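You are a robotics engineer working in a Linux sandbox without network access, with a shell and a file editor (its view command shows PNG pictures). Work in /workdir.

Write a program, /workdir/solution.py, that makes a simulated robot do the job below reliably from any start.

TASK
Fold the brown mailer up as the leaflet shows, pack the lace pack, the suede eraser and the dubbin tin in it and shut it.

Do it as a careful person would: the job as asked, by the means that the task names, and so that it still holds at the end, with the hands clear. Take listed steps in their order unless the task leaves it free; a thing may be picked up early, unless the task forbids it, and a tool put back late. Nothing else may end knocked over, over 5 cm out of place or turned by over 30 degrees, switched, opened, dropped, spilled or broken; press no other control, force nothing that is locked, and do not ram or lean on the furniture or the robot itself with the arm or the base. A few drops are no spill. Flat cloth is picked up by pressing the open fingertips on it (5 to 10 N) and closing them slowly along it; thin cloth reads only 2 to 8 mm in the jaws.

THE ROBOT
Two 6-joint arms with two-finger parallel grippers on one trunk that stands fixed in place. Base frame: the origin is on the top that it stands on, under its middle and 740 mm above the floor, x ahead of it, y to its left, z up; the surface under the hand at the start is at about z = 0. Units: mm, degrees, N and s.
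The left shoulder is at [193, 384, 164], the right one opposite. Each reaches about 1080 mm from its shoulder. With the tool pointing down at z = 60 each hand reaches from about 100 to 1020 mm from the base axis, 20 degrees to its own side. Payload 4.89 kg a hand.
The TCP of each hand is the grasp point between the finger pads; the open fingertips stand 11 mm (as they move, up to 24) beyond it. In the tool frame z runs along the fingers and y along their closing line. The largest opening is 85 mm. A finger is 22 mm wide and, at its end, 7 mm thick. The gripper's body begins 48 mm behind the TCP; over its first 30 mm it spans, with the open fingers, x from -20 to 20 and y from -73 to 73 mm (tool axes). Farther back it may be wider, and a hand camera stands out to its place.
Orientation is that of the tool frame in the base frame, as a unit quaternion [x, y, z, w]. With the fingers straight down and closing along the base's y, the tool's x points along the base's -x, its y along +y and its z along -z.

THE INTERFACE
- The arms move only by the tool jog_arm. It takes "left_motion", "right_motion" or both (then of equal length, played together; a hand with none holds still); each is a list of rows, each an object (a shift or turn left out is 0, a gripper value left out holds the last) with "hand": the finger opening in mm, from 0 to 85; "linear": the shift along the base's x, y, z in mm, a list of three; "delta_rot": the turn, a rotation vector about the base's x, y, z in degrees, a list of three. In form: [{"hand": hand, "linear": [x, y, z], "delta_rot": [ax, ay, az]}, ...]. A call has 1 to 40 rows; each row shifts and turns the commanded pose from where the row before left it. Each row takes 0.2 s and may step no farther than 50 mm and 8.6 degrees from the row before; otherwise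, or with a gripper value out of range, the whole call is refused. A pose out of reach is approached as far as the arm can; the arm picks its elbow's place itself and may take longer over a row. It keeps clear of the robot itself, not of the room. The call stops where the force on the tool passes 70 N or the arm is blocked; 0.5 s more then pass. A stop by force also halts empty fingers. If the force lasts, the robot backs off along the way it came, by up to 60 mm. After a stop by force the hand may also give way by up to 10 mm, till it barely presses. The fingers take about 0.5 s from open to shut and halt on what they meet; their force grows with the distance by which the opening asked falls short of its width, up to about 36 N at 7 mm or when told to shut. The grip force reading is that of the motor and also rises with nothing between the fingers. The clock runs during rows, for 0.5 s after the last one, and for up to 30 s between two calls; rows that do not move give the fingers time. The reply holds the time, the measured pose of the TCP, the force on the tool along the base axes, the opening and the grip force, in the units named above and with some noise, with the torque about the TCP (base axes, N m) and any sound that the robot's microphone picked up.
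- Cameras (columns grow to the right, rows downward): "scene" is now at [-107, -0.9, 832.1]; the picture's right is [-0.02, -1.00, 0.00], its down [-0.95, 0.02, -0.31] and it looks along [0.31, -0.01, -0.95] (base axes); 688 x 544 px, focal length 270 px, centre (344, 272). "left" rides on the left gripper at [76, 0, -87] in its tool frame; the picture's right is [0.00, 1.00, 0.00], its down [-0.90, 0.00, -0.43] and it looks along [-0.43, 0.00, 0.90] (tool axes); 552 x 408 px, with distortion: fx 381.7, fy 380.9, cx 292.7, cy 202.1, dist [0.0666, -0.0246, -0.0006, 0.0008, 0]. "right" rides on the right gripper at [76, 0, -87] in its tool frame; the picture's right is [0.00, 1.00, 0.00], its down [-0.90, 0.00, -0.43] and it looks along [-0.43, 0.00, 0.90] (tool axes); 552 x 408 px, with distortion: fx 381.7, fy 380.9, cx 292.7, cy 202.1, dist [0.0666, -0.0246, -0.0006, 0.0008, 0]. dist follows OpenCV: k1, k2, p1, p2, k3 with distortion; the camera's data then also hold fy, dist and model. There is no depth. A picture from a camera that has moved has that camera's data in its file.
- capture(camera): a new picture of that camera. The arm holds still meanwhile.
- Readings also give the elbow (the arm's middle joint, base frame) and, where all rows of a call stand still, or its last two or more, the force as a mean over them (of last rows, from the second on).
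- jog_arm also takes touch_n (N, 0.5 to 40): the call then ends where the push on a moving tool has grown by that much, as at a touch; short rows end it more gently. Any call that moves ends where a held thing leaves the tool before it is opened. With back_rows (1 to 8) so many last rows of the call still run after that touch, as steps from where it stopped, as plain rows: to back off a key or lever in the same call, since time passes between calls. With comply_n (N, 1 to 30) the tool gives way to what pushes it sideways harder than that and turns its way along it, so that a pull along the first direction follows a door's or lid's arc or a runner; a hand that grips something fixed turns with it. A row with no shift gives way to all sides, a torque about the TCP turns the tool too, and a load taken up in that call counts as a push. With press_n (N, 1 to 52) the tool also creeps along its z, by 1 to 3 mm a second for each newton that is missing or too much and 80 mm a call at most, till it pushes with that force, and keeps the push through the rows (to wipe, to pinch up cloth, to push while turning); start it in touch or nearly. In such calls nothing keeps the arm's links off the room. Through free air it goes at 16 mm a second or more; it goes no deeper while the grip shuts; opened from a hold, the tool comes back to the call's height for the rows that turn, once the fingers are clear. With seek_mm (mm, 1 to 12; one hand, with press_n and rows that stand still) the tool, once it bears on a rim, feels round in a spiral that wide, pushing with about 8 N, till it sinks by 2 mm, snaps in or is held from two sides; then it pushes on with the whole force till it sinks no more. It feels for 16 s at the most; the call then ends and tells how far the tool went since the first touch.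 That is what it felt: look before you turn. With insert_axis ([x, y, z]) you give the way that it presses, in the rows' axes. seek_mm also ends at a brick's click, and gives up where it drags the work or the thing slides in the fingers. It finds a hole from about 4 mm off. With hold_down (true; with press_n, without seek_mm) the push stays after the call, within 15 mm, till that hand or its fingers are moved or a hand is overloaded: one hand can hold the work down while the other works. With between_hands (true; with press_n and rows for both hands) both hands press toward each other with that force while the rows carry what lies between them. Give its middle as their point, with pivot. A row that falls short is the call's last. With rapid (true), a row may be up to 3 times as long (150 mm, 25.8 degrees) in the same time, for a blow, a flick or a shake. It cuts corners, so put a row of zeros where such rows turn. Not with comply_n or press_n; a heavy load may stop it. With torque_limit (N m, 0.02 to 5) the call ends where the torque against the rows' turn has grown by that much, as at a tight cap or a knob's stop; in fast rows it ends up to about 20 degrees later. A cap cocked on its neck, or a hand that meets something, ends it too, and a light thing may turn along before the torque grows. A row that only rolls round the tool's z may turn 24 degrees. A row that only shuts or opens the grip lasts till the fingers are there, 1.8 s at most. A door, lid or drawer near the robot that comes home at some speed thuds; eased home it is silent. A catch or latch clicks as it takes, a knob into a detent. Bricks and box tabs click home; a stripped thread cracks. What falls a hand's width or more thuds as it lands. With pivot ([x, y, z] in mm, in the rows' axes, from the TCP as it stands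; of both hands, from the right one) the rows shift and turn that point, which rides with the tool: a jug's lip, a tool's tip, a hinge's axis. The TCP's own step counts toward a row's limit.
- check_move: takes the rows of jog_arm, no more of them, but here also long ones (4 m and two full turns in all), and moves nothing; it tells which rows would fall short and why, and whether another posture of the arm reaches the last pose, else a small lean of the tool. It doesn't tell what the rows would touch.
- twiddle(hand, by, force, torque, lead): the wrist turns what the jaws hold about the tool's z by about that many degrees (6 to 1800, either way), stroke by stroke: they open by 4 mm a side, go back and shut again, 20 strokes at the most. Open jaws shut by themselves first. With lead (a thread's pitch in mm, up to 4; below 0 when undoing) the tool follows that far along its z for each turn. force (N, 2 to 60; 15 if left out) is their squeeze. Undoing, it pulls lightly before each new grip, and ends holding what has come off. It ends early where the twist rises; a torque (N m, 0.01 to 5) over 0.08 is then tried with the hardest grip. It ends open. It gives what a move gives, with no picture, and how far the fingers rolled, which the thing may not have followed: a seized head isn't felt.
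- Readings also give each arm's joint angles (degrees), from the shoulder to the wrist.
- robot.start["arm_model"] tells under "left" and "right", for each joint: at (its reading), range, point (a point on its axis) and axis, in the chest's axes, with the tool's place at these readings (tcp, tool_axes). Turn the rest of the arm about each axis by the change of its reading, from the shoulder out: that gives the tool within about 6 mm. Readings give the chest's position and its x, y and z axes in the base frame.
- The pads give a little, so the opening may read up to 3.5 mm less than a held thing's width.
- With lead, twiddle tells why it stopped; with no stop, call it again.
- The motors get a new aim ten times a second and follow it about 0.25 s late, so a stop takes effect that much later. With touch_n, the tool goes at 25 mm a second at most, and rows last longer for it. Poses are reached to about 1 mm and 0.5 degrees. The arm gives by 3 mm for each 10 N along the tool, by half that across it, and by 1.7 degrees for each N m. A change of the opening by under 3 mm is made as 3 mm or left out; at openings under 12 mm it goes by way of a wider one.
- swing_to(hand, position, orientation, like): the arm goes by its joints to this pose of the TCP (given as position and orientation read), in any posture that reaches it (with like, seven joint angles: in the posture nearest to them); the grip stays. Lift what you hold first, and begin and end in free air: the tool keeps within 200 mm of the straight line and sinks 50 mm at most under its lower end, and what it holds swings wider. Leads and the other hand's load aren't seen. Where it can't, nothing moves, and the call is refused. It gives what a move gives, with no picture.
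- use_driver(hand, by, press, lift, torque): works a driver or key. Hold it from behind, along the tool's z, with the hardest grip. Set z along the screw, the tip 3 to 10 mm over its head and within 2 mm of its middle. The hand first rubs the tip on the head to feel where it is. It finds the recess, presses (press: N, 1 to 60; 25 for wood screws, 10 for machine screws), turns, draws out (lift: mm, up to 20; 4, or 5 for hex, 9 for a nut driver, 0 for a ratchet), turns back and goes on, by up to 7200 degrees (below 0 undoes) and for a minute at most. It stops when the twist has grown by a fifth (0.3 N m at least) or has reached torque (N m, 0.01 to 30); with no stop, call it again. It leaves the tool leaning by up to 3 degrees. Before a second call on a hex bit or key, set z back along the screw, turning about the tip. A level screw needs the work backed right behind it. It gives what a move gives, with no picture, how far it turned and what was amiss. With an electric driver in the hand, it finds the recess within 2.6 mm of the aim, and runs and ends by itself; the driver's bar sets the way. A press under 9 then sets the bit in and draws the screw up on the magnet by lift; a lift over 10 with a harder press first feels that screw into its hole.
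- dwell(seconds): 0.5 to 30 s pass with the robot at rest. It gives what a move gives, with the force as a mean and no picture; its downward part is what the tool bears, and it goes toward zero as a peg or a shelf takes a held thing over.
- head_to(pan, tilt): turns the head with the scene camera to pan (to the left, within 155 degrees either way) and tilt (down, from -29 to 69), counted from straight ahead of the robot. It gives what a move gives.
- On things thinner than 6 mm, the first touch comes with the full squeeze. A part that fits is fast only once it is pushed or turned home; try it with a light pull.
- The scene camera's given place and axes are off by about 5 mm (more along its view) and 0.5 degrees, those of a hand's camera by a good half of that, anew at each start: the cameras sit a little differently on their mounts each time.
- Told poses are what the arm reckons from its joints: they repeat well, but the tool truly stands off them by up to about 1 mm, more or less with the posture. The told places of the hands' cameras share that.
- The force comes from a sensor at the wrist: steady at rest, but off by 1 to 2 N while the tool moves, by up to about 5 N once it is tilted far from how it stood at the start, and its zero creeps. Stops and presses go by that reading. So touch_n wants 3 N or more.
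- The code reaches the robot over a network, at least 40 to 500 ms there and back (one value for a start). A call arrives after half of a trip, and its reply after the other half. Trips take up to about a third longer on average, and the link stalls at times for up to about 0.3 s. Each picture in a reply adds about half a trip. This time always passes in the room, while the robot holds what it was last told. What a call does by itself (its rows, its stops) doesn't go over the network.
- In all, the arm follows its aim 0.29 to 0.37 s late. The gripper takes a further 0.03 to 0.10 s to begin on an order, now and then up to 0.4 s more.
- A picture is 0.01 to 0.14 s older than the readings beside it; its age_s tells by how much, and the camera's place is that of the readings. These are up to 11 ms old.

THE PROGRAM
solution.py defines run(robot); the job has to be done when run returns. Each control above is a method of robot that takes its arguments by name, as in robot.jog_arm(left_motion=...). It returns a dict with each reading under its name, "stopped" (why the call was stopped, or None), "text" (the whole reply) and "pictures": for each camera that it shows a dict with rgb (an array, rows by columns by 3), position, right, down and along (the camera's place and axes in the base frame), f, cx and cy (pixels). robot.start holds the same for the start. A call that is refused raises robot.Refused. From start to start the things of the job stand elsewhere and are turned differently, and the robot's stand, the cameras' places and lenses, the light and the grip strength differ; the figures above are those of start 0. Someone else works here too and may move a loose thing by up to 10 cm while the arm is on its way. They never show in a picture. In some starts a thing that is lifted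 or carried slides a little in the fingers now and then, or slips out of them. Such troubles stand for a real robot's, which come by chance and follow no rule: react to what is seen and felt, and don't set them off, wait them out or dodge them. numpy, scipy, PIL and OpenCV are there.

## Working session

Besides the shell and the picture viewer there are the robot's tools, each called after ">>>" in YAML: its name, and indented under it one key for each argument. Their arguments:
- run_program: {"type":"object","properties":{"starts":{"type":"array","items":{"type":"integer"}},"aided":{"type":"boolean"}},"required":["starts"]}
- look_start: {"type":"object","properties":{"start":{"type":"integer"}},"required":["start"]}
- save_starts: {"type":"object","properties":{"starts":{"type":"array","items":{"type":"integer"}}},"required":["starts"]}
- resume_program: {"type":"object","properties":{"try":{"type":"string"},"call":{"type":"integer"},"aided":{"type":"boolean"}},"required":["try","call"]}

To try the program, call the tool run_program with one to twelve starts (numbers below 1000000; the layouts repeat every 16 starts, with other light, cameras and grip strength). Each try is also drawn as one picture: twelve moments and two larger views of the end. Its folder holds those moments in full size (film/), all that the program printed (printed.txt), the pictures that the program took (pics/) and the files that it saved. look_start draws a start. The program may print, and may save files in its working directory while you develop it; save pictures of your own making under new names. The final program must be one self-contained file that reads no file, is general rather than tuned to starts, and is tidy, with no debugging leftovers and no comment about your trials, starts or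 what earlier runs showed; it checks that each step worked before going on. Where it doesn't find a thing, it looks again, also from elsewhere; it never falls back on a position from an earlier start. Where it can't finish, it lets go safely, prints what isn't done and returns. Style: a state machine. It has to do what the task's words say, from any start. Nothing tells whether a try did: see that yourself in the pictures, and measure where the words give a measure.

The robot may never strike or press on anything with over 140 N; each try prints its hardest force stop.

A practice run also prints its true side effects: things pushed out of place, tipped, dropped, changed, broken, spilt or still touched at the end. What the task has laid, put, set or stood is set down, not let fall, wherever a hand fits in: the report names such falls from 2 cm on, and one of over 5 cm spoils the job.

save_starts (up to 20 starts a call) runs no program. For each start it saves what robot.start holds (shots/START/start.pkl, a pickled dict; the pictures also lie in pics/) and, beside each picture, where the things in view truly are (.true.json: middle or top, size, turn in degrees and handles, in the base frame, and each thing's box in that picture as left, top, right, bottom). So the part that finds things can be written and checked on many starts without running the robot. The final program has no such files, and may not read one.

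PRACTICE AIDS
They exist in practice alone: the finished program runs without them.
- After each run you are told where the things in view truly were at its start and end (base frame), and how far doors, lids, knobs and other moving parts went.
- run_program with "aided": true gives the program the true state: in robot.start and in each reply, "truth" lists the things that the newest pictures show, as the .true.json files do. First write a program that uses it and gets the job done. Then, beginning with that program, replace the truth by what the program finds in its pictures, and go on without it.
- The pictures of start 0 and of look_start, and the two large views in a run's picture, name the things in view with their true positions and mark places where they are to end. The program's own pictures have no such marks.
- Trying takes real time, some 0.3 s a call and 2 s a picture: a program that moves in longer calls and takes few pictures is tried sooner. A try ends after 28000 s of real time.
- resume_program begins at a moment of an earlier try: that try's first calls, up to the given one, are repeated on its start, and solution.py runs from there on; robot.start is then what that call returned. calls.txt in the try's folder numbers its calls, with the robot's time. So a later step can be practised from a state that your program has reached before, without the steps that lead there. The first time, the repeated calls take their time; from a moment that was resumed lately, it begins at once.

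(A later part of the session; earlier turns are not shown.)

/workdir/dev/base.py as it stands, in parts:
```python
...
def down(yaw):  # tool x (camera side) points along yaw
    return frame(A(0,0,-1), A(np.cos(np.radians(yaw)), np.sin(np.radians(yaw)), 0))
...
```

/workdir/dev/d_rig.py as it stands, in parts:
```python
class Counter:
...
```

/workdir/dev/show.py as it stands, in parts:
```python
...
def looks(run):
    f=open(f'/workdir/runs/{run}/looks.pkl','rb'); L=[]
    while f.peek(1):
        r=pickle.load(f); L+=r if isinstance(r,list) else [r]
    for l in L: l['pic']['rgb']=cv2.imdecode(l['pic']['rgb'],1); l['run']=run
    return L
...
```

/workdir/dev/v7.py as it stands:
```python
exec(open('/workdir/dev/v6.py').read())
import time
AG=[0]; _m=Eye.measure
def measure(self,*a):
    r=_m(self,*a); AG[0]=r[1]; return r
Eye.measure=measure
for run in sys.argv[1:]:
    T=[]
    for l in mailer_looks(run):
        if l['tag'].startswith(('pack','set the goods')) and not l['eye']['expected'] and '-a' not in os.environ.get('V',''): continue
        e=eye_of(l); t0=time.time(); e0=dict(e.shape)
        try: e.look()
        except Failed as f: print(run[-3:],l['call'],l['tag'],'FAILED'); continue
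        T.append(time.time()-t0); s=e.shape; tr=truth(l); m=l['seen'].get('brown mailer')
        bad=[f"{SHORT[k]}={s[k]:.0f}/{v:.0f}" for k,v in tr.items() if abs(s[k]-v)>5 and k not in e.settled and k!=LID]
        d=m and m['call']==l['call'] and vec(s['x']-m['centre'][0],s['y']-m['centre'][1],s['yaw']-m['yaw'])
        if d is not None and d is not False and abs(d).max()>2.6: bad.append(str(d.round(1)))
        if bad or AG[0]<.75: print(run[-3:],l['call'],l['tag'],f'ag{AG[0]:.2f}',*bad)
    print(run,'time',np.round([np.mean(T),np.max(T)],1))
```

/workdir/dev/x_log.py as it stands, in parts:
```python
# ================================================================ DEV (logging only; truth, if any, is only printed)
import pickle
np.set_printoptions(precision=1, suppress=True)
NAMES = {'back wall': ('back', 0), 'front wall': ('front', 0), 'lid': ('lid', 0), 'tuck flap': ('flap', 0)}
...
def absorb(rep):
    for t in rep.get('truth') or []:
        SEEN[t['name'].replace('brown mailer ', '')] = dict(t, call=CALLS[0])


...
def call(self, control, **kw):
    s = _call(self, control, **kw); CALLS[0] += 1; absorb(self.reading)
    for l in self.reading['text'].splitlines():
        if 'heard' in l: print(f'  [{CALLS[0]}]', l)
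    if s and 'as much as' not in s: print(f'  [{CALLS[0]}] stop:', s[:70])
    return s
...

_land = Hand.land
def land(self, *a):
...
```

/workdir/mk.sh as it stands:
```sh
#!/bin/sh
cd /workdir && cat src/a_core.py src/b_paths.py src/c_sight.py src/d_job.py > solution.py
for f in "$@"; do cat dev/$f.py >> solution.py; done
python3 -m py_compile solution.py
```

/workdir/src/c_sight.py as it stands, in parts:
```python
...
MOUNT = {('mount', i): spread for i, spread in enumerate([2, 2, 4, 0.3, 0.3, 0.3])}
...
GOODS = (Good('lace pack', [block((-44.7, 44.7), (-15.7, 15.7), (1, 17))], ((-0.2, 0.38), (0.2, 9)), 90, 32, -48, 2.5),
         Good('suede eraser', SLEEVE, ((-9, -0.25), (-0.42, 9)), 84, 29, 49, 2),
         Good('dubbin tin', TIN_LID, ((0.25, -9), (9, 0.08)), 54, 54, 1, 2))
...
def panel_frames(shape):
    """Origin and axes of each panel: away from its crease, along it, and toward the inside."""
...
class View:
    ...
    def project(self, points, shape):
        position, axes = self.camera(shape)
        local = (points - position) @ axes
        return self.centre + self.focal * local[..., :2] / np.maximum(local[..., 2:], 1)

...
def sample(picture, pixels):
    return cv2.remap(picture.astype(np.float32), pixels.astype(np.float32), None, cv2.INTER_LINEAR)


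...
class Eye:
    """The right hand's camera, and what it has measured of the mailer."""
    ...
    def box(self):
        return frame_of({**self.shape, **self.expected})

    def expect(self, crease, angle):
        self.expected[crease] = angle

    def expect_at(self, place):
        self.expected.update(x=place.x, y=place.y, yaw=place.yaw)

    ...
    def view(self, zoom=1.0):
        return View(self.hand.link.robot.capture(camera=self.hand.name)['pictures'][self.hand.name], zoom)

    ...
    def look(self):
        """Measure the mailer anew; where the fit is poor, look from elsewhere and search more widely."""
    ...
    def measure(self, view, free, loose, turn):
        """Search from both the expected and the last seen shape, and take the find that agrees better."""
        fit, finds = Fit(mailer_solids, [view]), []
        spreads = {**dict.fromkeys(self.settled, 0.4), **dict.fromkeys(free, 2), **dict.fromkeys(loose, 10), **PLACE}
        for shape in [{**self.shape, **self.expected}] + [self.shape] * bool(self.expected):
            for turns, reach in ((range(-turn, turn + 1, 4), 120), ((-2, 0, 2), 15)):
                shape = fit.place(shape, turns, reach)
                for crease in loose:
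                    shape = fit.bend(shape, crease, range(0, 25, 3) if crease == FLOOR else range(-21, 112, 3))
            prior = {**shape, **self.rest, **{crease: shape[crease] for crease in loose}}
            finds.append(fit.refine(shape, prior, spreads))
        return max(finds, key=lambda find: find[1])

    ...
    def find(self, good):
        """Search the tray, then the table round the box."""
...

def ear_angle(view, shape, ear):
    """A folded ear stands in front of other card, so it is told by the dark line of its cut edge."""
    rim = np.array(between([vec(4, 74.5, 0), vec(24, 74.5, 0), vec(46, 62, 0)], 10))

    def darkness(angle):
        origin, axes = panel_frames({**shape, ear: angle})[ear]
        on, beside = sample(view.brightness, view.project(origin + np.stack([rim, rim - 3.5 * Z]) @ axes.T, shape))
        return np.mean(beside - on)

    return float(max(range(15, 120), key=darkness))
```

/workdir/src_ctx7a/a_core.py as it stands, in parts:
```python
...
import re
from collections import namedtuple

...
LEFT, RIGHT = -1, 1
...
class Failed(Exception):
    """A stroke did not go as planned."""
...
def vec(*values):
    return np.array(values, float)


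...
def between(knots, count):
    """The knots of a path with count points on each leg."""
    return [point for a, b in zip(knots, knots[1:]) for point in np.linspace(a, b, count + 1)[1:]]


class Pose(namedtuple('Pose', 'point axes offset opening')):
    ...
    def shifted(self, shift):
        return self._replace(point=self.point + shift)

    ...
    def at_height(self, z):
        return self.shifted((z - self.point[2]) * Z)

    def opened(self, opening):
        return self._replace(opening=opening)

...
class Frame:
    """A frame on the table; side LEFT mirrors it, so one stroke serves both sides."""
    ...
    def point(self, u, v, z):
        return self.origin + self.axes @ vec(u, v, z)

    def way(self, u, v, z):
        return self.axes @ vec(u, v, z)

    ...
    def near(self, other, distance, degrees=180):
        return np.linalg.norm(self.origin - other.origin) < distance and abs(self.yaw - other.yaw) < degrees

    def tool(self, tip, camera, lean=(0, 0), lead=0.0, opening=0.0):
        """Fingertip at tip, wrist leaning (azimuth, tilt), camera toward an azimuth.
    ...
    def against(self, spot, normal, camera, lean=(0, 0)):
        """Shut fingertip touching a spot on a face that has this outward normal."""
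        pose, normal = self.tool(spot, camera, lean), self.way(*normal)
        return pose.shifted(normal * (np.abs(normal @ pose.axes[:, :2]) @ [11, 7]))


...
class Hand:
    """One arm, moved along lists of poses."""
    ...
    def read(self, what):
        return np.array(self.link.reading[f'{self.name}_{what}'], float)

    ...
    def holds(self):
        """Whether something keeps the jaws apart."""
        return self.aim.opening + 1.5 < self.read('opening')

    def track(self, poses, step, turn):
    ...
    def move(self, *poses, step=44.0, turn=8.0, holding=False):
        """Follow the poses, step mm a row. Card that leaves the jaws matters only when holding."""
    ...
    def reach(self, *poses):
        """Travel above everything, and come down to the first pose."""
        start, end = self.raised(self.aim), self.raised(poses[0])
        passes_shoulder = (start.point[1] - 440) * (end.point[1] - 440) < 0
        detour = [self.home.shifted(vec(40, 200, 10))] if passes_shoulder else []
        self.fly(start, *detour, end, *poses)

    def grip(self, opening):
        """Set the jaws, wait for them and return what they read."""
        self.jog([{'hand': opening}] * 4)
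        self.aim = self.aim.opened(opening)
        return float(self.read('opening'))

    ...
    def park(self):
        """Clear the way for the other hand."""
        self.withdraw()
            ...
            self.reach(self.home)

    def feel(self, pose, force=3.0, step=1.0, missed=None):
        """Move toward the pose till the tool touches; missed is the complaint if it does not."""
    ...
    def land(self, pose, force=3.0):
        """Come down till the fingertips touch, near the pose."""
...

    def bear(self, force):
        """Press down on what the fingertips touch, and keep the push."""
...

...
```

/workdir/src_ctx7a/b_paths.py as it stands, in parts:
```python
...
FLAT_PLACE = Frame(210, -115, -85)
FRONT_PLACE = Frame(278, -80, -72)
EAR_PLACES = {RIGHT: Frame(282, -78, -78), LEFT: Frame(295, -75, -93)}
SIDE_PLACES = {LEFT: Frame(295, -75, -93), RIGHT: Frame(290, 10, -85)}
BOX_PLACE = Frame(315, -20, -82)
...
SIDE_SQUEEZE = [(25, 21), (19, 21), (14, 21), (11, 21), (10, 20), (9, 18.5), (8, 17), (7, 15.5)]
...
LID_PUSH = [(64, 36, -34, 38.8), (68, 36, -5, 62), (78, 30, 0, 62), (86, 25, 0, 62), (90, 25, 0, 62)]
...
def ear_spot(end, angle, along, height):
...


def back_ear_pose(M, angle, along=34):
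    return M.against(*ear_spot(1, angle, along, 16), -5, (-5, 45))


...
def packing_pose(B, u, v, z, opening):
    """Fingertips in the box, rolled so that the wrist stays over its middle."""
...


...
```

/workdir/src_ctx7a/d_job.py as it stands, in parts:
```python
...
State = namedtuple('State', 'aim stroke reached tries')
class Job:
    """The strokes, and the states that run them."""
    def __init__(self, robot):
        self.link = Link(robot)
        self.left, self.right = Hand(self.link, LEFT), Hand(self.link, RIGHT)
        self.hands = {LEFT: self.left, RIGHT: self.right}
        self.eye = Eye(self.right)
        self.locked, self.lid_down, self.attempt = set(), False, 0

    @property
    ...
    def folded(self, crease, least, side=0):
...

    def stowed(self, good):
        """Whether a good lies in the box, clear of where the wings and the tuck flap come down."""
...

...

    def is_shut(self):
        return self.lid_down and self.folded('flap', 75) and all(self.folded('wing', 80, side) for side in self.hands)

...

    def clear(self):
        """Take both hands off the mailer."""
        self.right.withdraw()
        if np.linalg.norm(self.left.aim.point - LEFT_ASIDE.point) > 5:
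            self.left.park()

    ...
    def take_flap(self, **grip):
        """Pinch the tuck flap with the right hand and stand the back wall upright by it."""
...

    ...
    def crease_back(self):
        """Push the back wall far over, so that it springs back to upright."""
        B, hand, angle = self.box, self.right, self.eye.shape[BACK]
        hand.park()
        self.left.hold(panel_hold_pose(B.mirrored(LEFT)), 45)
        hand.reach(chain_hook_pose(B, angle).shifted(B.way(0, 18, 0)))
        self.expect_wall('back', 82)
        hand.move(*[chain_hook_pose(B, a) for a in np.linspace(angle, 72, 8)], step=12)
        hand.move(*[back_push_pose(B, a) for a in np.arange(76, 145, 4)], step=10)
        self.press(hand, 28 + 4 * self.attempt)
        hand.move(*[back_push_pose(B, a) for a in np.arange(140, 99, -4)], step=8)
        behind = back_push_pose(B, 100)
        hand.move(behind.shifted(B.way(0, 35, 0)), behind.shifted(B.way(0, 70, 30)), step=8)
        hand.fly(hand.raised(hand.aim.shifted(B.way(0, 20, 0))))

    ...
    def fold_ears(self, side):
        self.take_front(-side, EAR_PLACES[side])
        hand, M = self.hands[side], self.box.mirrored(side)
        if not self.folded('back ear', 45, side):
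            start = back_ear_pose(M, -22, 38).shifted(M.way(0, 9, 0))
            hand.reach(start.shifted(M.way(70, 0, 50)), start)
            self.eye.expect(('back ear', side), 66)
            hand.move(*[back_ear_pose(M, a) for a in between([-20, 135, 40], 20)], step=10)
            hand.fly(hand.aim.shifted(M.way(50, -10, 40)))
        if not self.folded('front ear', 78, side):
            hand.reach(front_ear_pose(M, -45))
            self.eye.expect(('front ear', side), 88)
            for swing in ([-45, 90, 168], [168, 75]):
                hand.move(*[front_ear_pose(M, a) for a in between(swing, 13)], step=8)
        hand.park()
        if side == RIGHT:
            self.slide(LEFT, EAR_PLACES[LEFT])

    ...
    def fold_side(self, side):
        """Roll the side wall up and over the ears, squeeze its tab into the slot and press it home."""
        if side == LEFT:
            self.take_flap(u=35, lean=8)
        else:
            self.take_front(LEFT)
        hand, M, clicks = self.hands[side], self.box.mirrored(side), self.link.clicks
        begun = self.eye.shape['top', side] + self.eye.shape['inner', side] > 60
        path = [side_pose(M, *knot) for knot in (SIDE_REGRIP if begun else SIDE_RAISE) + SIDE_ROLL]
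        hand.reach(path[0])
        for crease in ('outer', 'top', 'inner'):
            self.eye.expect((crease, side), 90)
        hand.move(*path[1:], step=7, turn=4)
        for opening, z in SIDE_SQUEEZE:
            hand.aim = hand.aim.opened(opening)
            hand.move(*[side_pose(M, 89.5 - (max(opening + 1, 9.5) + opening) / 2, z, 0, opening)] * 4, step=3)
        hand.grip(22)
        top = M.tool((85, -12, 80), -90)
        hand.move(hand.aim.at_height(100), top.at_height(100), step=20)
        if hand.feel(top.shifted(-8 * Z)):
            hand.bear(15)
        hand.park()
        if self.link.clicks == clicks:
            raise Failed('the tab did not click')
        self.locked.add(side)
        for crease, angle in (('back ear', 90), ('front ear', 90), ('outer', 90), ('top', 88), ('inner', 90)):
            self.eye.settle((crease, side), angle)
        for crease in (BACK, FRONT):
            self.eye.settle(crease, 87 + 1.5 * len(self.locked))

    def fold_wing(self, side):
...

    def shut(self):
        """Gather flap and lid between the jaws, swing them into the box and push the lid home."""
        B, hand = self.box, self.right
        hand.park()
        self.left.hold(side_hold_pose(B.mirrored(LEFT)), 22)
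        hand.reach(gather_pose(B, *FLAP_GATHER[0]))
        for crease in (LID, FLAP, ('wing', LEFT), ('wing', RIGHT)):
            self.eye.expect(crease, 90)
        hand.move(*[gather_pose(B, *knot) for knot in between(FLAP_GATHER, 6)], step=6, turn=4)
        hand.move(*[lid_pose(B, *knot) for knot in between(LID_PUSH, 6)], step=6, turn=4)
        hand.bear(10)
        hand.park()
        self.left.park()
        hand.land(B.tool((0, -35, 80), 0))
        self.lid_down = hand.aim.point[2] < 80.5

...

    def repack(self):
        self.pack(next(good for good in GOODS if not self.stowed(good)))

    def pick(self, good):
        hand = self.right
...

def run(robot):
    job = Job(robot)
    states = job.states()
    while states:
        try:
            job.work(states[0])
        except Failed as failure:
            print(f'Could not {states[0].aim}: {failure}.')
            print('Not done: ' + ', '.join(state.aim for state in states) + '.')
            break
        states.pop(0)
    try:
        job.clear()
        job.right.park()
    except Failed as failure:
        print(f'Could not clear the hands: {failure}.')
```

```bash
cd /workdir; python3 - <<'E'
def sub(p,pairs):
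    s=open(p).read()
    for a,b in pairs:
        assert s.count(a)==1,(p,a,s.count(a))
        s=s.replace(a,b)
    open(p,'w').write(s)
def cut(p,a,b):
    s=open(p).read(); return s[s.index(a):s.index(b) if b else None]
sub('src/a_core.py',[('''        """Whether something keeps the jaws apart."""
        return self.aim.opening + 1.5 < self.read('opening')
''','''        """Whether something keeps the jaws apart; wide open ones are only splayed by a push."""
        return self.aim.opening + 1.5 < self.read('opening') < 62
'''),('from collections import namedtuple','from collections import Counter, namedtuple')])
sub('src/b_paths.py',[('LEFT: Frame(295, -75, -93)}','LEFT: Frame(295, -85, -93)}'),('{LEFT: Frame(295, -75, -93),','{LEFT: Frame(295, -85, -93),'),
('''def back_ear_pose(M, angle, along=34):
    return M.against(*ear_spot(1, angle, along, 16), -5, (-5, 45))
''','''def back_ear_pose(M, angle):
    """Finger low on the ear, from the side, with the gripper passing round and under the lid's wing."""
    along, camera = np.interp(angle, [20, 70], [39, 33]), np.interp(angle, [50, 110], [-5, -18])
    return M.against(*ear_spot(1, angle, along, 16), camera, (-5, 45))
''')])
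p='src/c_sight.py'
sub(p,[(cut(p,'def ear_angle',None),'''def ear_angle(view, shape, ear):
    """A folded ear stands in front of other card, so it is told by the flutes in its cut edge."""
    rim = np.array(between([vec(4, 74.5, 0), vec(24, 74.5, 0), vec(46, 62, 0)], 10))

    def ripple(angle):
        origin, axes = panel_frames({**shape, ear: angle})[ear]
        lines = sample(view.brightness, view.project(origin + np.stack([rim, rim - 3.5 * Z]) @ axes.T, shape))
        on, beside = np.abs(np.diff(lines)).mean(axis=1)
        return on - beside

    return float(max(range(15, 120), key=ripple))

'''),
('''        """Search from both the expected and the last seen shape, and take the find that agrees better."""''',
 '''        """Search from the expected shape, and from the last seen one in case that agrees clearly better."""'''),
('''        return max(finds, key=lambda find: find[1])''','''        return finds[-1] if finds[-1][1] > finds[0][1] + 0.03 else finds[0]''')])
p='src/d_job.py'
sub(p,[(cut(p,'    def is_shut(self):','    def clear(self):'),'''    def tucked_in(self):
        """Whether the lid is nearly down, with nothing of it sticking out."""
        return self.folded('lid', 65) and self.folded('flap', 75)

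    def phases(self):
        """The states in their order. Within a phase, a goal that comes undone is worked at again."""
        def ears(side):
            return State(f'fold the {self.hands[side].name} ears in', lambda: self.fold_ears(side),
                         lambda: self.folded('back ear', 45, side) and self.folded('front ear', 82, side), 3)

        def roll(side):
            return State(f'start the {self.hands[side].name} wall', lambda: self.roll(side),
                         lambda: self.folded('outer', 13, side), 4)

        def lock(side):
            return State(f'lock the {self.hands[side].name} wall', lambda: self.fold_side(side),
                         lambda: side in self.locked, 5)

        def pack(good):
            return State(f'pack the {good.name}', lambda: self.pack(good), lambda: self.stowed(good), 9)

        def wing(side):
            return State(f'fold the {self.hands[side].name} wing', lambda: self.fold_wing(side),
                         lambda: self.folded('wing', 87, side), 3)

        return [
            [State('find the mailer', self.survey, lambda: self.eye.found, 3)],
            [State('lift the lid off the table', self.raise_lid, lambda: self.folded('back', 11), 6)],
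            [State('make room round the mailer', self.shift, lambda: self.box.near(FLAT_PLACE, 10, 5), 10)],
            [State('raise the lid', self.raise_lid, lambda: self.folded('back', 27), 4),
             State('fold the back wall', self.crease_back, lambda: self.folded('back', 70), 3)],
            [State('move the mailer out', self.carry, lambda: self.box.near(FRONT_PLACE, 18, 6), 5)],
            [State('raise the front wall', self.raise_front, lambda: self.folded('front', 14), 7),
             State('fold the front wall', self.crease_front, lambda: self.folded('front', 74), 3)],
            [ears(RIGHT), ears(LEFT), roll(LEFT), lock(LEFT)],
            [State('tuck the right back ear in', self.tuck_ear, lambda: self.folded('back ear', 78, RIGHT), 3),
             roll(RIGHT), lock(RIGHT)],
            [State('set the box ready', self.set_ready, lambda: self.box.near(BOX_PLACE, 12, 4), 4)],
            [pack(good) for good in GOODS],
            [wing(LEFT), wing(RIGHT),
             State('fold the tuck flap', self.crease_flap, lambda: self.folded('flap', 35), 3),
             State('tuck the lid in', self.tuck_lid, self.tucked_in, 2),
             State('press the lid home', self.press_lid, lambda: self.lid_down, 3)],
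        ]

    def work(self, state):
        """One stroke of a state, and a look at what it did."""
        self.attempt = self.attempts[state.aim]
        if self.attempt == state.tries:
            raise Failed(f'{state.tries} tries to {state.aim} were not enough')
        self.attempts[state.aim] += 1
        for action in (state.stroke, self.clear):
            try:
                action()
            except Failed as failure:
                print(f'Trying to {state.aim}: {failure}.')
        self.clear()
        if self.eye.found:
            self.eye.look()

'''),
("        self.locked, self.lid_down, self.attempt = set(), False, 0\n","        self.locked, self.lid_down = set(), False\n        self.attempts, self.attempt = Counter(), 0\n"),
("back_ear_pose(M, -22, 38)","back_ear_pose(M, -22)"),
('''        for crease in ('outer', 'top', 'inner'):
            self.eye.expect((crease, side), 90)
''','''        for crease, angle in (('outer', 90), ('top', 90), ('inner', 90), ('wing', 0)):
            self.eye.expect((crease, side), angle)
'''),
('''    def shut(self):
        """Gather flap and lid between the jaws, swing them into the box and push the lid home."""''','''    def tuck_lid(self):
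        """Gather flap and lid between the jaws, swing them into the box and push the lid down."""'''),
('''        hand.park()
        self.left.park()
        hand.land(B.tool((0, -35, 80), 0))
        self.lid_down = hand.aim.point[2] < 80.5
''','''        hand.park()

    def press_lid(self):
        """Feel whether the lid lies within the rim, and press on it if it does not."""
        hand = self.right
        hand.reach(self.box.tool((0, -35, 108), 0))
        hand.feel(hand.aim.at_height(70), missed='the lid is not there')
        self.lid_down = hand.aim.point[2] < 78
        if not self.lid_down:
            hand.bear(12 + 6 * self.attempt)
'''),
('''    def repack(self):
        self.pack(next(good for good in GOODS if not self.stowed(good)))

''',''),
(cut(p,'def run(robot):',None),'''def run(robot):
    job = Job(robot)
    phases = job.phases()
    try:
        while phases:
            waiting = [state for state in phases[0] if not state.reached()]
            if waiting:
                job.work(waiting[0])
            else:
                phases.pop(0)
    except Failed as failure:
        print(f'Stopping: {failure}.')
        print('Not done: ' + ', '.join(state.aim for phase in [waiting] + phases[1:] for state in phase) + '.')
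    try:
        job.clear()
        job.right.park()
    except Failed as failure:
        print(f'Could not clear the hands: {failure}.')
''')])
E
cat > dev/x_resume.py <<'E'


# ---- resume hook: the eye's state is given as text (dev/eyeof.py RUN CALL)
def resume(robot, eye, locked=()):
    robot.start = robot.dwell(seconds=0.5); absorb(robot.start)
    job = Job(robot); JOB[:] = [job]
    for k, v in eye.items(): setattr(job.eye, k, v)
    job.locked |= set(locked)
    return job


def play(job, first, last=None):
    phases = job.phases()
    ix = lambda a: a if a is None else next(i for i, p in enumerate(phases) if any(a in s.aim for s in p))
    for phase in phases[ix(first):ix(last)]:
        while True:
            waiting = [s for s in phase if not s.reached()]
            if not waiting: break
            try: job.work(waiting[0])
            except Failed as failure:
                print(f'Stopping: {failure}.'); return False
    return True
E
python3 - <<'E'
p='/workdir/dev/x_log.py'; s=open(p).read()
s=s.replace("import pickle\n","import pickle, builtins, os\n\n\ndef print(*a):\n    builtins.print(*a, file=open('log.txt', 'a'))\n    if str(a[0]).startswith(('Trying', 'Stopping', 'Not done', 'Could', '!')): builtins.print(f'[{CALLS[0]}]', *a)\n\n\n")
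s=s[:s.index('_land = Hand.land')]+'''_press_lid = Job.press_lid
def press_lid(self):
    _press_lid(self); print('!   lid z', round(self.right.aim.point[2], 1))
Job.press_lid = press_lid

_work = Job.work
def work(self, state):
    TAG[0] = state.aim; JOB[:] = [self]; _work(self, state)
    if state.aim.startswith('find'): print('    mount', np.round([self.eye.shape[k] for k in MOUNT], 2).tolist(), os.getcwd())
    if state.aim.startswith('press the lid'): print('!   repeats', {k: n for k, n in self.attempts.items() if n > 1})
Job.work = work
'''
s=s.replace("if s and 'as much as' not in s: print(f'  [{CALLS[0]}] stop:', s[:70])","if s and 'as much as' not in s: print(('  ' if 'left the tool' in s else '! ') + f'[{CALLS[0]}] stop:', s[:70])")
open(p,'w').write(s)
E
./mk.sh x_log; python3 dev/v7.py 056_start130 056_start138 | grep -v 'make room'; python3 dev/v4.py 2>&1 | tail -12
```

```text
130 241 fold the left ears in ag0.95 RFE=98/90
130 253 start the left wall ag0.93 LFE=108/90 RFE=98/82
130 262 start the left wall ag0.90 LFE=108/89 RFE=98/82
056_start130 time [0.3 0.5]
138 34 lift the lid off the table ag0.72
138 198 fold the front wall ag0.95 LFE=15/-22
138 219 fold the right ears in ag0.91 LFE=16/-22
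138 238 fold the left ears in ag0.96 RFE=109/90
138 248 start the left wall ag0.96 LFE=110/90
056_start138 time [0.3 0.4]
('dubbin tin', 'held') 9 mean [0.5 0.2 0.  0. ] sd [0.8 0.5 0.  0. ] min [-0.4 -0.6  0.   0. ] max [1.8 0.9 0.  0. ]
('dubbin tin', 'hover') 18 mean [-0.9  0.2  0.   0.1] sd [0.4 0.3 0.  0. ] min [-1.9 -0.6  0.   0.1] max [0.1 0.7 0.  0.1]
('dubbin tin', 'look') 2 mean [-0.8 -0.8  0.   0.1] sd [1.1 0.5 0.  0. ] min [-1.9 -1.3  0.   0.1] max [ 0.4 -0.3  0.   0.1]
('dubbin tin', 'tray') 29 mean [-0.4 -0.1  0.   0.1] sd [0.6 0.4 0.  0. ] min [-1.5 -0.7  0.   0.1] max [0.5 1.1 0.  0.1]
('lace pack', 'held') 10 mean [-1.2  0.3 -0.   0. ] sd [0.7 0.6 0.3 0. ] min [-2.4 -0.6 -0.5  0. ] max [-0.2  1.2  0.6  0. ]
('lace pack', 'hover') 20 mean [-0.7  0.3  0.2  0.1] sd [0.5 0.5 0.4 0. ] min [-1.5 -0.7 -0.2  0. ] max [0.8 1.4 0.9 0.1]
('lace pack', 'look') 6 mean [ 1.4 -0.1  0.5  0.1] sd [1.1 0.4 1.  0. ] min [-0.4 -0.5 -0.5  0.1] max [2.4 0.6 2.5 0.1]
('lace pack', 'tray') 25 mean [-1.2  0.5  0.2  0.1] sd [0.6 0.7 0.4 0. ] min [-2.3 -0.6 -0.3  0. ] max [0.  1.8 1.  0.1]
('suede eraser', 'held') 9 mean [ 4.9  0.2 -0.3  0. ] sd [0.5 0.4 0.5 0. ] min [ 4.4 -0.6 -1.   0. ] max [6.1 0.8 0.8 0. ]
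('suede eraser', 'hover') 20 mean [7.2 0.4 0.2 0.1] sd [0.4 0.5 0.4 0. ] min [ 6.3 -0.9 -0.4  0.1] max [7.8 1.1 0.9 0.1]
('suede eraser', 'look') 4 mean [7.9 0.7 0.  0.1] sd [0.1 0.3 0.7 0. ] min [ 7.8  0.3 -0.7  0.1] max [8.1 1.  0.7 0.1]
('suede eraser', 'tray') 27 mean [6.9 0.4 0.2 0.1] sd [0.4 0.7 0.5 0. ] min [ 6.2 -1.  -0.4  0.1] max [7.7 1.5 1.3 0.1]
```

```bash
cd /workdir; python3 - <<'E'
def sub(p,pairs):
    s=open(p).read()
    for a,b in pairs:
        assert s.count(a)==1,(p,a,s.count(a))
        s=s.replace(a,b)
    open(p,'w').write(s)
sub('src/d_job.py',[("lambda: self.folded('wing', 87, side), 3)","lambda: self.folded('wing', 87, side) or self.folded('lid', 25), 3)"),
("lambda: self.folded('flap', 35), 3),","lambda: self.folded('flap', 35) or self.folded('lid', 25), 3),"),
("State('fold the tuck flap', self.crease_flap, lambda","State('fold the tuck flap', self.crease_flap,\n                   lambda")])
E
cat > dev/x_sab.py <<'E'


# ---- DEV: provoked failures, chosen by layout (needs aided)
LAY = [(152,-126),(160,-94),(153,-85),(162,-84),(137,-126),(149,-125),(167,-70),(109,-130),(174,-50),(150,-106),(101,-147),(130,-126),(170,-10),(145,-105),(147,-128),(165,-76)]
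PLAN = {}


def drop(hand):
    o = hand.aim.opening; hand.grip(min(o + 22, 85)); hand.grip(o); raise Failed('SABOTAGE, dropped')


_put = Job.put
def put(self, good):
    where = PLAN.pop(good.name, None)
    if where is None: return _put(self, good)
    B, hand = self.box, self.right
    if isinstance(where, tuple):
        self.eye.expect_at(Frame(B.x + where[0], B.y + where[1], B.yaw)); return _put(self, good)
    above = packing_pose(B, 0, good.v, 98, good.width).opened(hand.aim.opening); beside = above.shifted(B.way(-150, -50, 0))
    if where == 'beside': hand.move(beside.at_height(45), step=25, holding=True)
    elif where != 'lift': hand.move(beside.at_height(45), beside, beside.shifted(B.way(150, 50, 0) * where), step=25, holding=True)
    drop(hand)
Job.put = put

_find = Eye.find
def find(self, good):
    p = _find(self, good); d = PLAN.pop('miss ' + good.name, None)
    return p if d is None else Frame(*p.point(*d, 0)[:2], p.yaw)
Eye.find = find

_fold_side = Job.fold_side
def fold_side(self, side):
    n = PLAN.pop(('squeeze', side), None); keep = SIDE_SQUEEZE[:]
    if n is not None: del SIDE_SQUEEZE[n:]
    try: _fold_side(self, side)
    finally: SIDE_SQUEEZE[:] = keep
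Job.fold_side = fold_side

_raise_lid = Job.raise_lid
def raise_lid(self):
    d = PLAN.pop('blank', None)
    if d: self.eye.shape['x'] += d[0]; self.eye.shape['y'] += d[1]
    _raise_lid(self)
Job.raise_lid = raise_lid

_carry = Job.carry
def carry(self):
    if not PLAN.pop('carry', None): return _carry(self)
    self.take_flap(); self.right.move(self.right.aim.shifted(vec(30, 15, 8)), step=8); drop(self.right)
Job.carry = carry

_tuck_lid = Job.tuck_lid
def tuck_lid(self):
    n = PLAN.pop('push', None); keep = LID_PUSH[:]
    if n is not None: del LID_PUSH[n:]; self.right.bear = lambda f: None
    try: _tuck_lid(self)
    finally: LID_PUSH[:] = keep; vars(self.right).pop('bear', None)
Job.tuck_lid = tuck_lid

LACE, ERASER, TIN = [g.name for g in GOODS]
_run = run
def run(robot):
    c = next(t['centre'] for t in robot.start['truth'] if t['name'] == 'brown mailer')
    k = min(range(16), key=lambda i: np.hypot(LAY[i][0] - c[0], LAY[i][1] - c[1]))
    PLAN.update(PLANS.get(k, {})); print('! layout', k, PLAN); _run(robot)
E
cat > dev/y1.py <<'E'


PLANS = {0: {('squeeze', LEFT): 0, LACE: 'lift'}, 1: {('squeeze', RIGHT): 0, TIN: 'lift'}, 2: {'blank': (45, 35), ERASER: 'beside'},
         3: {'carry': 1, TIN: 1.0}, 4: {LACE: 1.0}, 5: {ERASER: 1.0}, 6: {LACE: 0.2}, 7: {TIN: 'beside', 'miss ' + LACE: (0, 14)},
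         8: {ERASER: 0.43}, 9: {LACE: (-30, 35)}, 11: {('squeeze', LEFT): 2, TIN: 0.2}, 13: {'push': 3, 'miss ' + TIN: (12, -10)}}
E
./mk.sh x_log x_sab y1; grep -l '"brown mailer"' shots/*/pics/*scene*.true.json 2>/dev/null | wc -l; ls shots | wc -l
```

```text
16
16
```

>>> run_program:
  starts: [144,145,146,147,148,149,150,151,152,153,155,157]
  aided: true

```text
start 144: the program ran to its end; ended at 1178 s after 482 calls; force stops 0; side effects: none; picture: runs/057_start144/film.png
truly, at the start (base frame, mm): brown mailer middle [152.0, -126.0, 2.0], turned -92.0 degrees; lace pack middle [188.0, 274.0, 12.0], turned -89.0 degrees; brown mailer inside top [156.0, -126.0, 3.0], turned -92.0 degrees; suede eraser middle [132.0, 271.0, 12.0], turned -84.0 degrees; dubbin tin middle [64.0, 267.0, 13.0], turned -87.0 degrees; door lever middle [664.0, 661.0, 281.0], turned to -0.0 degrees (shut 0.0, open 40.0); mailer leaflet middle [542.0, -4.0, 133.0], turned -85.0 degrees; brown mailer left lid wing middle [332.0, -29.0, 2.0], turned to 0.0 degrees (shut 90.0, open 0.0); brown mailer left back ear middle [244.0, -22.0, 2.0], turned to 0.0 degrees (shut 90.0, open 0.0); brown mailer tuck flap middle [412.0, -137.0, 2.0], turned to -0.0 degrees (shut 90.0, open 0.0); brown mailer lid middle [329.0, -133.0, 2.0], turned to -0.0 degrees (shut 90.0, open 0.0); brown mailer back wall middle [241.0, -129.0, 2.0], turned to -0.0 degrees (shut 90.0, open 0.0); orange t-shirt middle [351.0, 300.0, 30.0], its own corners (two of the hem, then the upper outer ends) [[274.0, 321.0, 2.0], [340.0, 271.0, 4.0], [339.0, 214.0, 1.0], [296.0, 389.0, 1.0]], the middle of its top edge [450.0, 275.0, 9.0], 18% lying open; brown mailer left wall top middle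 [159.0, 41.0, 2.0], turned to 0.0 degrees (shut 90.0, open 0.0); brown mailer left outer wall middle [158.0, 0.0, 2.0], turned to -0.0 degrees (shut 90.0, open 0.0); door middle [664.0, 950.0, 259.0], turned to 0.0 degrees (shut 0.0, open 100.0)
truly, at the end (base frame, mm): orange t-shirt middle [351.0, 300.0, 30.0], its own corners (two of the hem, then the upper outer ends) [[274.0, 321.0, 2.0], [340.0, 271.0, 4.0], [339.0, 214.0, 1.0], [296.0, 389.0, 1.0]], the middle of its top edge [450.0, 275.0, 9.0], 18% lying open; brown mailer left wall top middle [306.0, 65.0, 77.0], turned to 88.1 degrees (shut 90.0, open 0.0); brown mailer left outer wall middle [306.0, 68.0, 39.0], turned to 89.6 degrees (shut 90.0, open 0.0); brown mailer left inner wall middle [307.0, 61.0, 40.0], turned to 91.4 degrees (shut 90.0, open 0.0); yellow t-shirt middle [317.0, -507.0, 30.0], its own corners (two of the hem, then the upper outer ends) [[283.0, -579.0, 2.0], [343.0, -523.0, 4.0], [399.0, -533.0, 1.0], [220.0, -545.0, 1.0]], the middle of its top edge [359.0, -414.0, 9.0], 18% lying open; brown mailer right wall top middle [331.0, -104.0, 77.0], turned to 86.8 degrees (shut 90.0, open 0.0); brown mailer lid middle [319.0, -20.0, 74.0], turned to 91.5 degrees (shut 90.0, open 0.0); brown mailer right outer wall middle [332.0, -107.0, 39.0], turned to 89.6 degrees (shut 90.0, open 0.0); brown mailer right lid wing middle [332.0, -96.0, 47.0], turned to 89.4 degrees (shut 90.0, open 0.0); brown mailer right inner wall middle [330.0, -100.0, 40.0], turned to 92.6 degrees (shut 90.0, open 0.0); mailer leaflet middle [542.0, -4.0, 133.0], turned -85.0 degrees; goods tray middle [120.0, 270.0, 6.0], turned -87.0 degrees; brown mailer tuck flap middle [270.0, -27.0, 38.0], turned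 to 88.2 degrees (shut 90.0, open 0.0); brown mailer front wall middle [267.0, -27.0, 39.0], turned to 89.3 degrees (shut 90.0, open 0.0); folded blue t-shirt middle [571.0, -503.0, 31.0], turned -89.0 degrees; folded teal t-shirt middle [579.0, -498.0, 10.0], turned -91.0 degrees
truly, parts that move: door lever turns from 0 (shut) to 40 (open) degrees: -0 at the start, -0 to -0 on the way, -0 at the end; brown mailer left lid wing turns from 90 (shut) to 0 (open) degrees: 0 at the start, 0 to 172 on the way, 89.3 at the end; brown mailer left back ear turns from 90 (shut) to 0 (open) degrees: 0 at the start, -29.9 to 90 on the way, 89.5 at the end; brown mailer tuck flap turns from 90 (shut) to 0 (open) degrees: -0 at the start, -0.7 to 118.7 on the way, 88.2 at the end; brown mailer lid turns from 90 (shut) to 0 (open) degrees: -0 at the start, -16 to 91.5 on the way, 91.5 at the end; brown mailer back wall turns from 90 (shut) to 0 (open) degrees: -0 at the start, -0 to 149.7 on the way, 91 at the end; brown mailer left wall top turns from 90 (shut) to 0 (open) degrees: 0 at the start, -1 to 93.4 on the way, 88.1 at the end; brown mailer left outer wall turns from 90 (shut) to 0 (open) degrees: -0 at the start, -0.2 to 90.3 on the way, 89.6 at the end
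[0] ! layout 0 {('squeeze', -1): 0, 'lace pack': 'lift'}
[215] Trying to lock the left wall: the tab did not click.
[330] Trying to pack the lace pack: SABOTAGE, dropped.
[477] !   lid z 74.1
[481] !   repeats {'make room round the mailer': 2, 'raise the front wall': 2, 'lock the left wall': 2, 'pack the lace pack': 2}

start 145: the program ran to its end; ended at 1158 s after 489 calls; force stops 0; side effects: none; picture: runs/057_start145/film.png
truly, at the start (base frame, mm): brown mailer middle [160.0, -94.0, 2.0], turned -93.0 degrees; lace pack middle [190.0, 260.0, 12.0], turned -84.0 degrees; brown mailer inside top [164.0, -95.0, 3.0], turned -93.0 degrees; suede eraser middle [135.0, 253.0, 12.0], turned -79.0 degrees; dubbin tin middle [67.0, 243.0, 13.0], turned -82.0 degrees; mailer leaflet middle [609.0, -25.0, 133.0], turned -91.0 degrees; door lever middle [664.0, 661.0, 281.0], turned to -0.0 degrees (shut 0.0, open 40.0); brown mailer left lid wing middle [342.0, -1.0, 2.0], turned to 0.0 degrees (shut 90.0, open 0.0); brown mailer tuck flap middle [420.0, -110.0, 2.0], turned to -0.0 degrees (shut 90.0, open 0.0); orange t-shirt middle [351.0, 300.0, 30.0], its own corners (two of the hem, then the upper outer ends) [[274.0, 321.0, 2.0], [340.0, 271.0, 4.0], [339.0, 214.0, 1.0], [296.0, 389.0, 1.0]], the middle of its top edge [450.0, 275.0, 9.0], 18% lying open; brown mailer lid middle [337.0, -105.0, 2.0], turned to -0.0 degrees (shut 90.0, open 0.0); brown mailer left back ear middle [254.0, 8.0, 2.0], turned to 0.0 degrees (shut 90.0, open 0.0); brown mailer back wall middle [249.0, -100.0, 2.0], turned to -0.0 degrees (shut 90.0, open 0.0); brown mailer right lid wing middle [329.0, -209.0, 2.0], turned to 0.0 degrees (shut 90.0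, open 0.0); brown mailer left inner wall middle [173.0, 112.0, 2.0], turned to 0.0 degrees (shut 90.0, open 0.0); brown mailer left wall top middle [171.0, 72.0, 2.0], turned to 0.0 degrees (shut 90.0, open 0.0)
truly, at the end (base frame, mm): orange t-shirt middle [351.0, 300.0, 30.0], its own corners (two of the hem, then the upper outer ends) [[274.0, 321.0, 2.0], [340.0, 271.0, 4.0], [339.0, 214.0, 1.0], [296.0, 389.0, 1.0]], the middle of its top edge [450.0, 275.0, 9.0], 18% lying open; brown mailer left wall top middle [308.0, 64.0, 77.0], turned to 88.3 degrees (shut 90.0, open 0.0); brown mailer left outer wall middle [307.0, 68.0, 39.0], turned to 89.6 degrees (shut 90.0, open 0.0); brown mailer left inner wall middle [308.0, 61.0, 40.0], turned to 91.2 degrees (shut 90.0, open 0.0); yellow t-shirt middle [317.0, -507.0, 30.0], its own corners (two of the hem, then the upper outer ends) [[283.0, -579.0, 2.0], [343.0, -523.0, 4.0], [399.0, -533.0, 1.0], [220.0, -545.0, 1.0]], the middle of its top edge [359.0, -414.0, 9.0], 18% lying open; brown mailer right wall top middle [330.0, -104.0, 76.0], turned to 91.8 degrees (shut 90.0, open 0.0); brown mailer lid middle [319.0, -20.0, 74.0], turned to 91.5 degrees (shut 90.0, open 0.0); brown mailer right outer wall middle [331.0, -108.0, 39.0], turned to 89.6 degrees (shut 90.0, open 0.0); brown mailer right lid wing middle [332.0, -96.0, 47.0], turned to 89.3 degrees (shut 90.0, open 0.0); brown mailer right inner wall middle [330.0, -101.0, 40.0], turned to 87.6 degrees (shut 90.0, open 0.0); goods tray middle [123.0, 251.0, 6.0], turned -82.0 degrees; brown mailer tuck flap middle [271.0, -27.0, 38.0], turned to 88.2 degrees (shut 90.0, open 0.0); brown mailer front wall middle [268.0, -27.0, 39.0], turned to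 89.3 degrees (shut 90.0, open 0.0); folded blue t-shirt middle [571.0, -503.0, 31.0], turned -89.0 degrees; folded teal t-shirt middle [579.0, -498.0, 10.0], turned -91.0 degrees; mailer leaflet middle [609.0, -25.0, 133.0], turned -91.0 degrees
truly, parts that move: door lever turns from 0 (shut) to 40 (open) degrees: -0 at the start, -0 to -0 on the way, -0 at the end; brown mailer left lid wing turns from 90 (shut) to 0 (open) degrees: 0 at the start, 0 to 172 on the way, 89.3 at the end; brown mailer tuck flap turns from 90 (shut) to 0 (open) degrees: -0 at the start, -0.1 to 118.8 on the way, 88.2 at the end; brown mailer lid turns from 90 (shut) to 0 (open) degrees: -0 at the start, -16.3 to 91.5 on the way, 91.5 at the end; brown mailer left back ear turns from 90 (shut) to 0 (open) degrees: 0 at the start, -30.7 to 90 on the way, 89.5 at the end; brown mailer back wall turns from 90 (shut) to 0 (open) degrees: -0 at the start, -0 to 150 on the way, 91 at the end; brown mailer right lid wing turns from 90 (shut) to 0 (open) degrees: 0 at the start, 0 to 172 on the way, 89.3 at the end; brown mailer left inner wall turns from 90 (shut) to 0 (open) degrees: 0 at the start, -0.1 to 110.4 on the way, 91.2 at the end
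[0] ! layout 1 {('squeeze', 1): 0, 'dubbin tin': 'lift'}
[277] Trying to lock the right wall: the tab did not click.
[387] Trying to pack the dubbin tin: SABOTAGE, dropped.
[484] !   lid z 74.7
[488] !   repeats {'lift the lid off the table': 2, 'make room round the mailer': 3, 'lock the right wall': 2, 'pack the dubbin tin': 2}

start 146: the program ran to its end; ended at 1395 s after 537 calls; force stops 0; side effects: none; picture: runs/057_start146/film.png
truly, at the start (base frame, mm): brown mailer middle [153.0, -85.0, 2.0], turned -69.0 degrees; lace pack middle [188.0, 237.0, 12.0], turned -96.0 degrees; brown mailer inside top [157.0, -83.0, 3.0], turned -69.0 degrees; suede eraser middle [132.0, 241.0, 12.0], turned -91.0 degrees; dubbin tin middle [65.0, 246.0, 13.0], turned -94.0 degrees; door lever middle [664.0, 661.0, 281.0], turned to -0.0 degrees (shut 0.0, open 40.0); mailer leaflet middle [582.0, -55.0, 133.0], turned -81.0 degrees; brown mailer tuck flap middle [396.0, 8.0, 2.0], turned to -0.0 degrees (shut 90.0, open 0.0); brown mailer lid middle [318.0, -22.0, 2.0], turned to -0.0 degrees (shut 90.0, open 0.0); brown mailer left lid wing middle [280.0, 75.0, 2.0], turned to 0.0 degrees (shut 90.0, open 0.0); brown mailer right lid wing middle [354.0, -120.0, 2.0], turned to 0.0 degrees (shut 90.0, open 0.0); brown mailer back wall middle [236.0, -53.0, 2.0], turned to -0.0 degrees (shut 90.0, open 0.0); orange t-shirt middle [351.0, 300.0, 30.0], its own corners (two of the hem, then the upper outer ends) [[274.0, 321.0, 2.0], [340.0, 271.0, 4.0], [339.0, 214.0, 1.0], [296.0, 389.0, 1.0]], the middle of its top edge [450.0, 275.0, 9.0], 18% lying open; brown mailer left back ear middle [197.0, 47.0, 2.0], turned to 0.0 degrees (shut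 90.0, open 0.0); brown mailer right back ear middle [273.0, -154.0, 2.0], turned to 0.0 degrees (shut 90.0, open 0.0); brown mailer left outer wall middle [108.0, 33.0, 2.0], turned to -0.0 degrees (shut 90.0, open 0.0)
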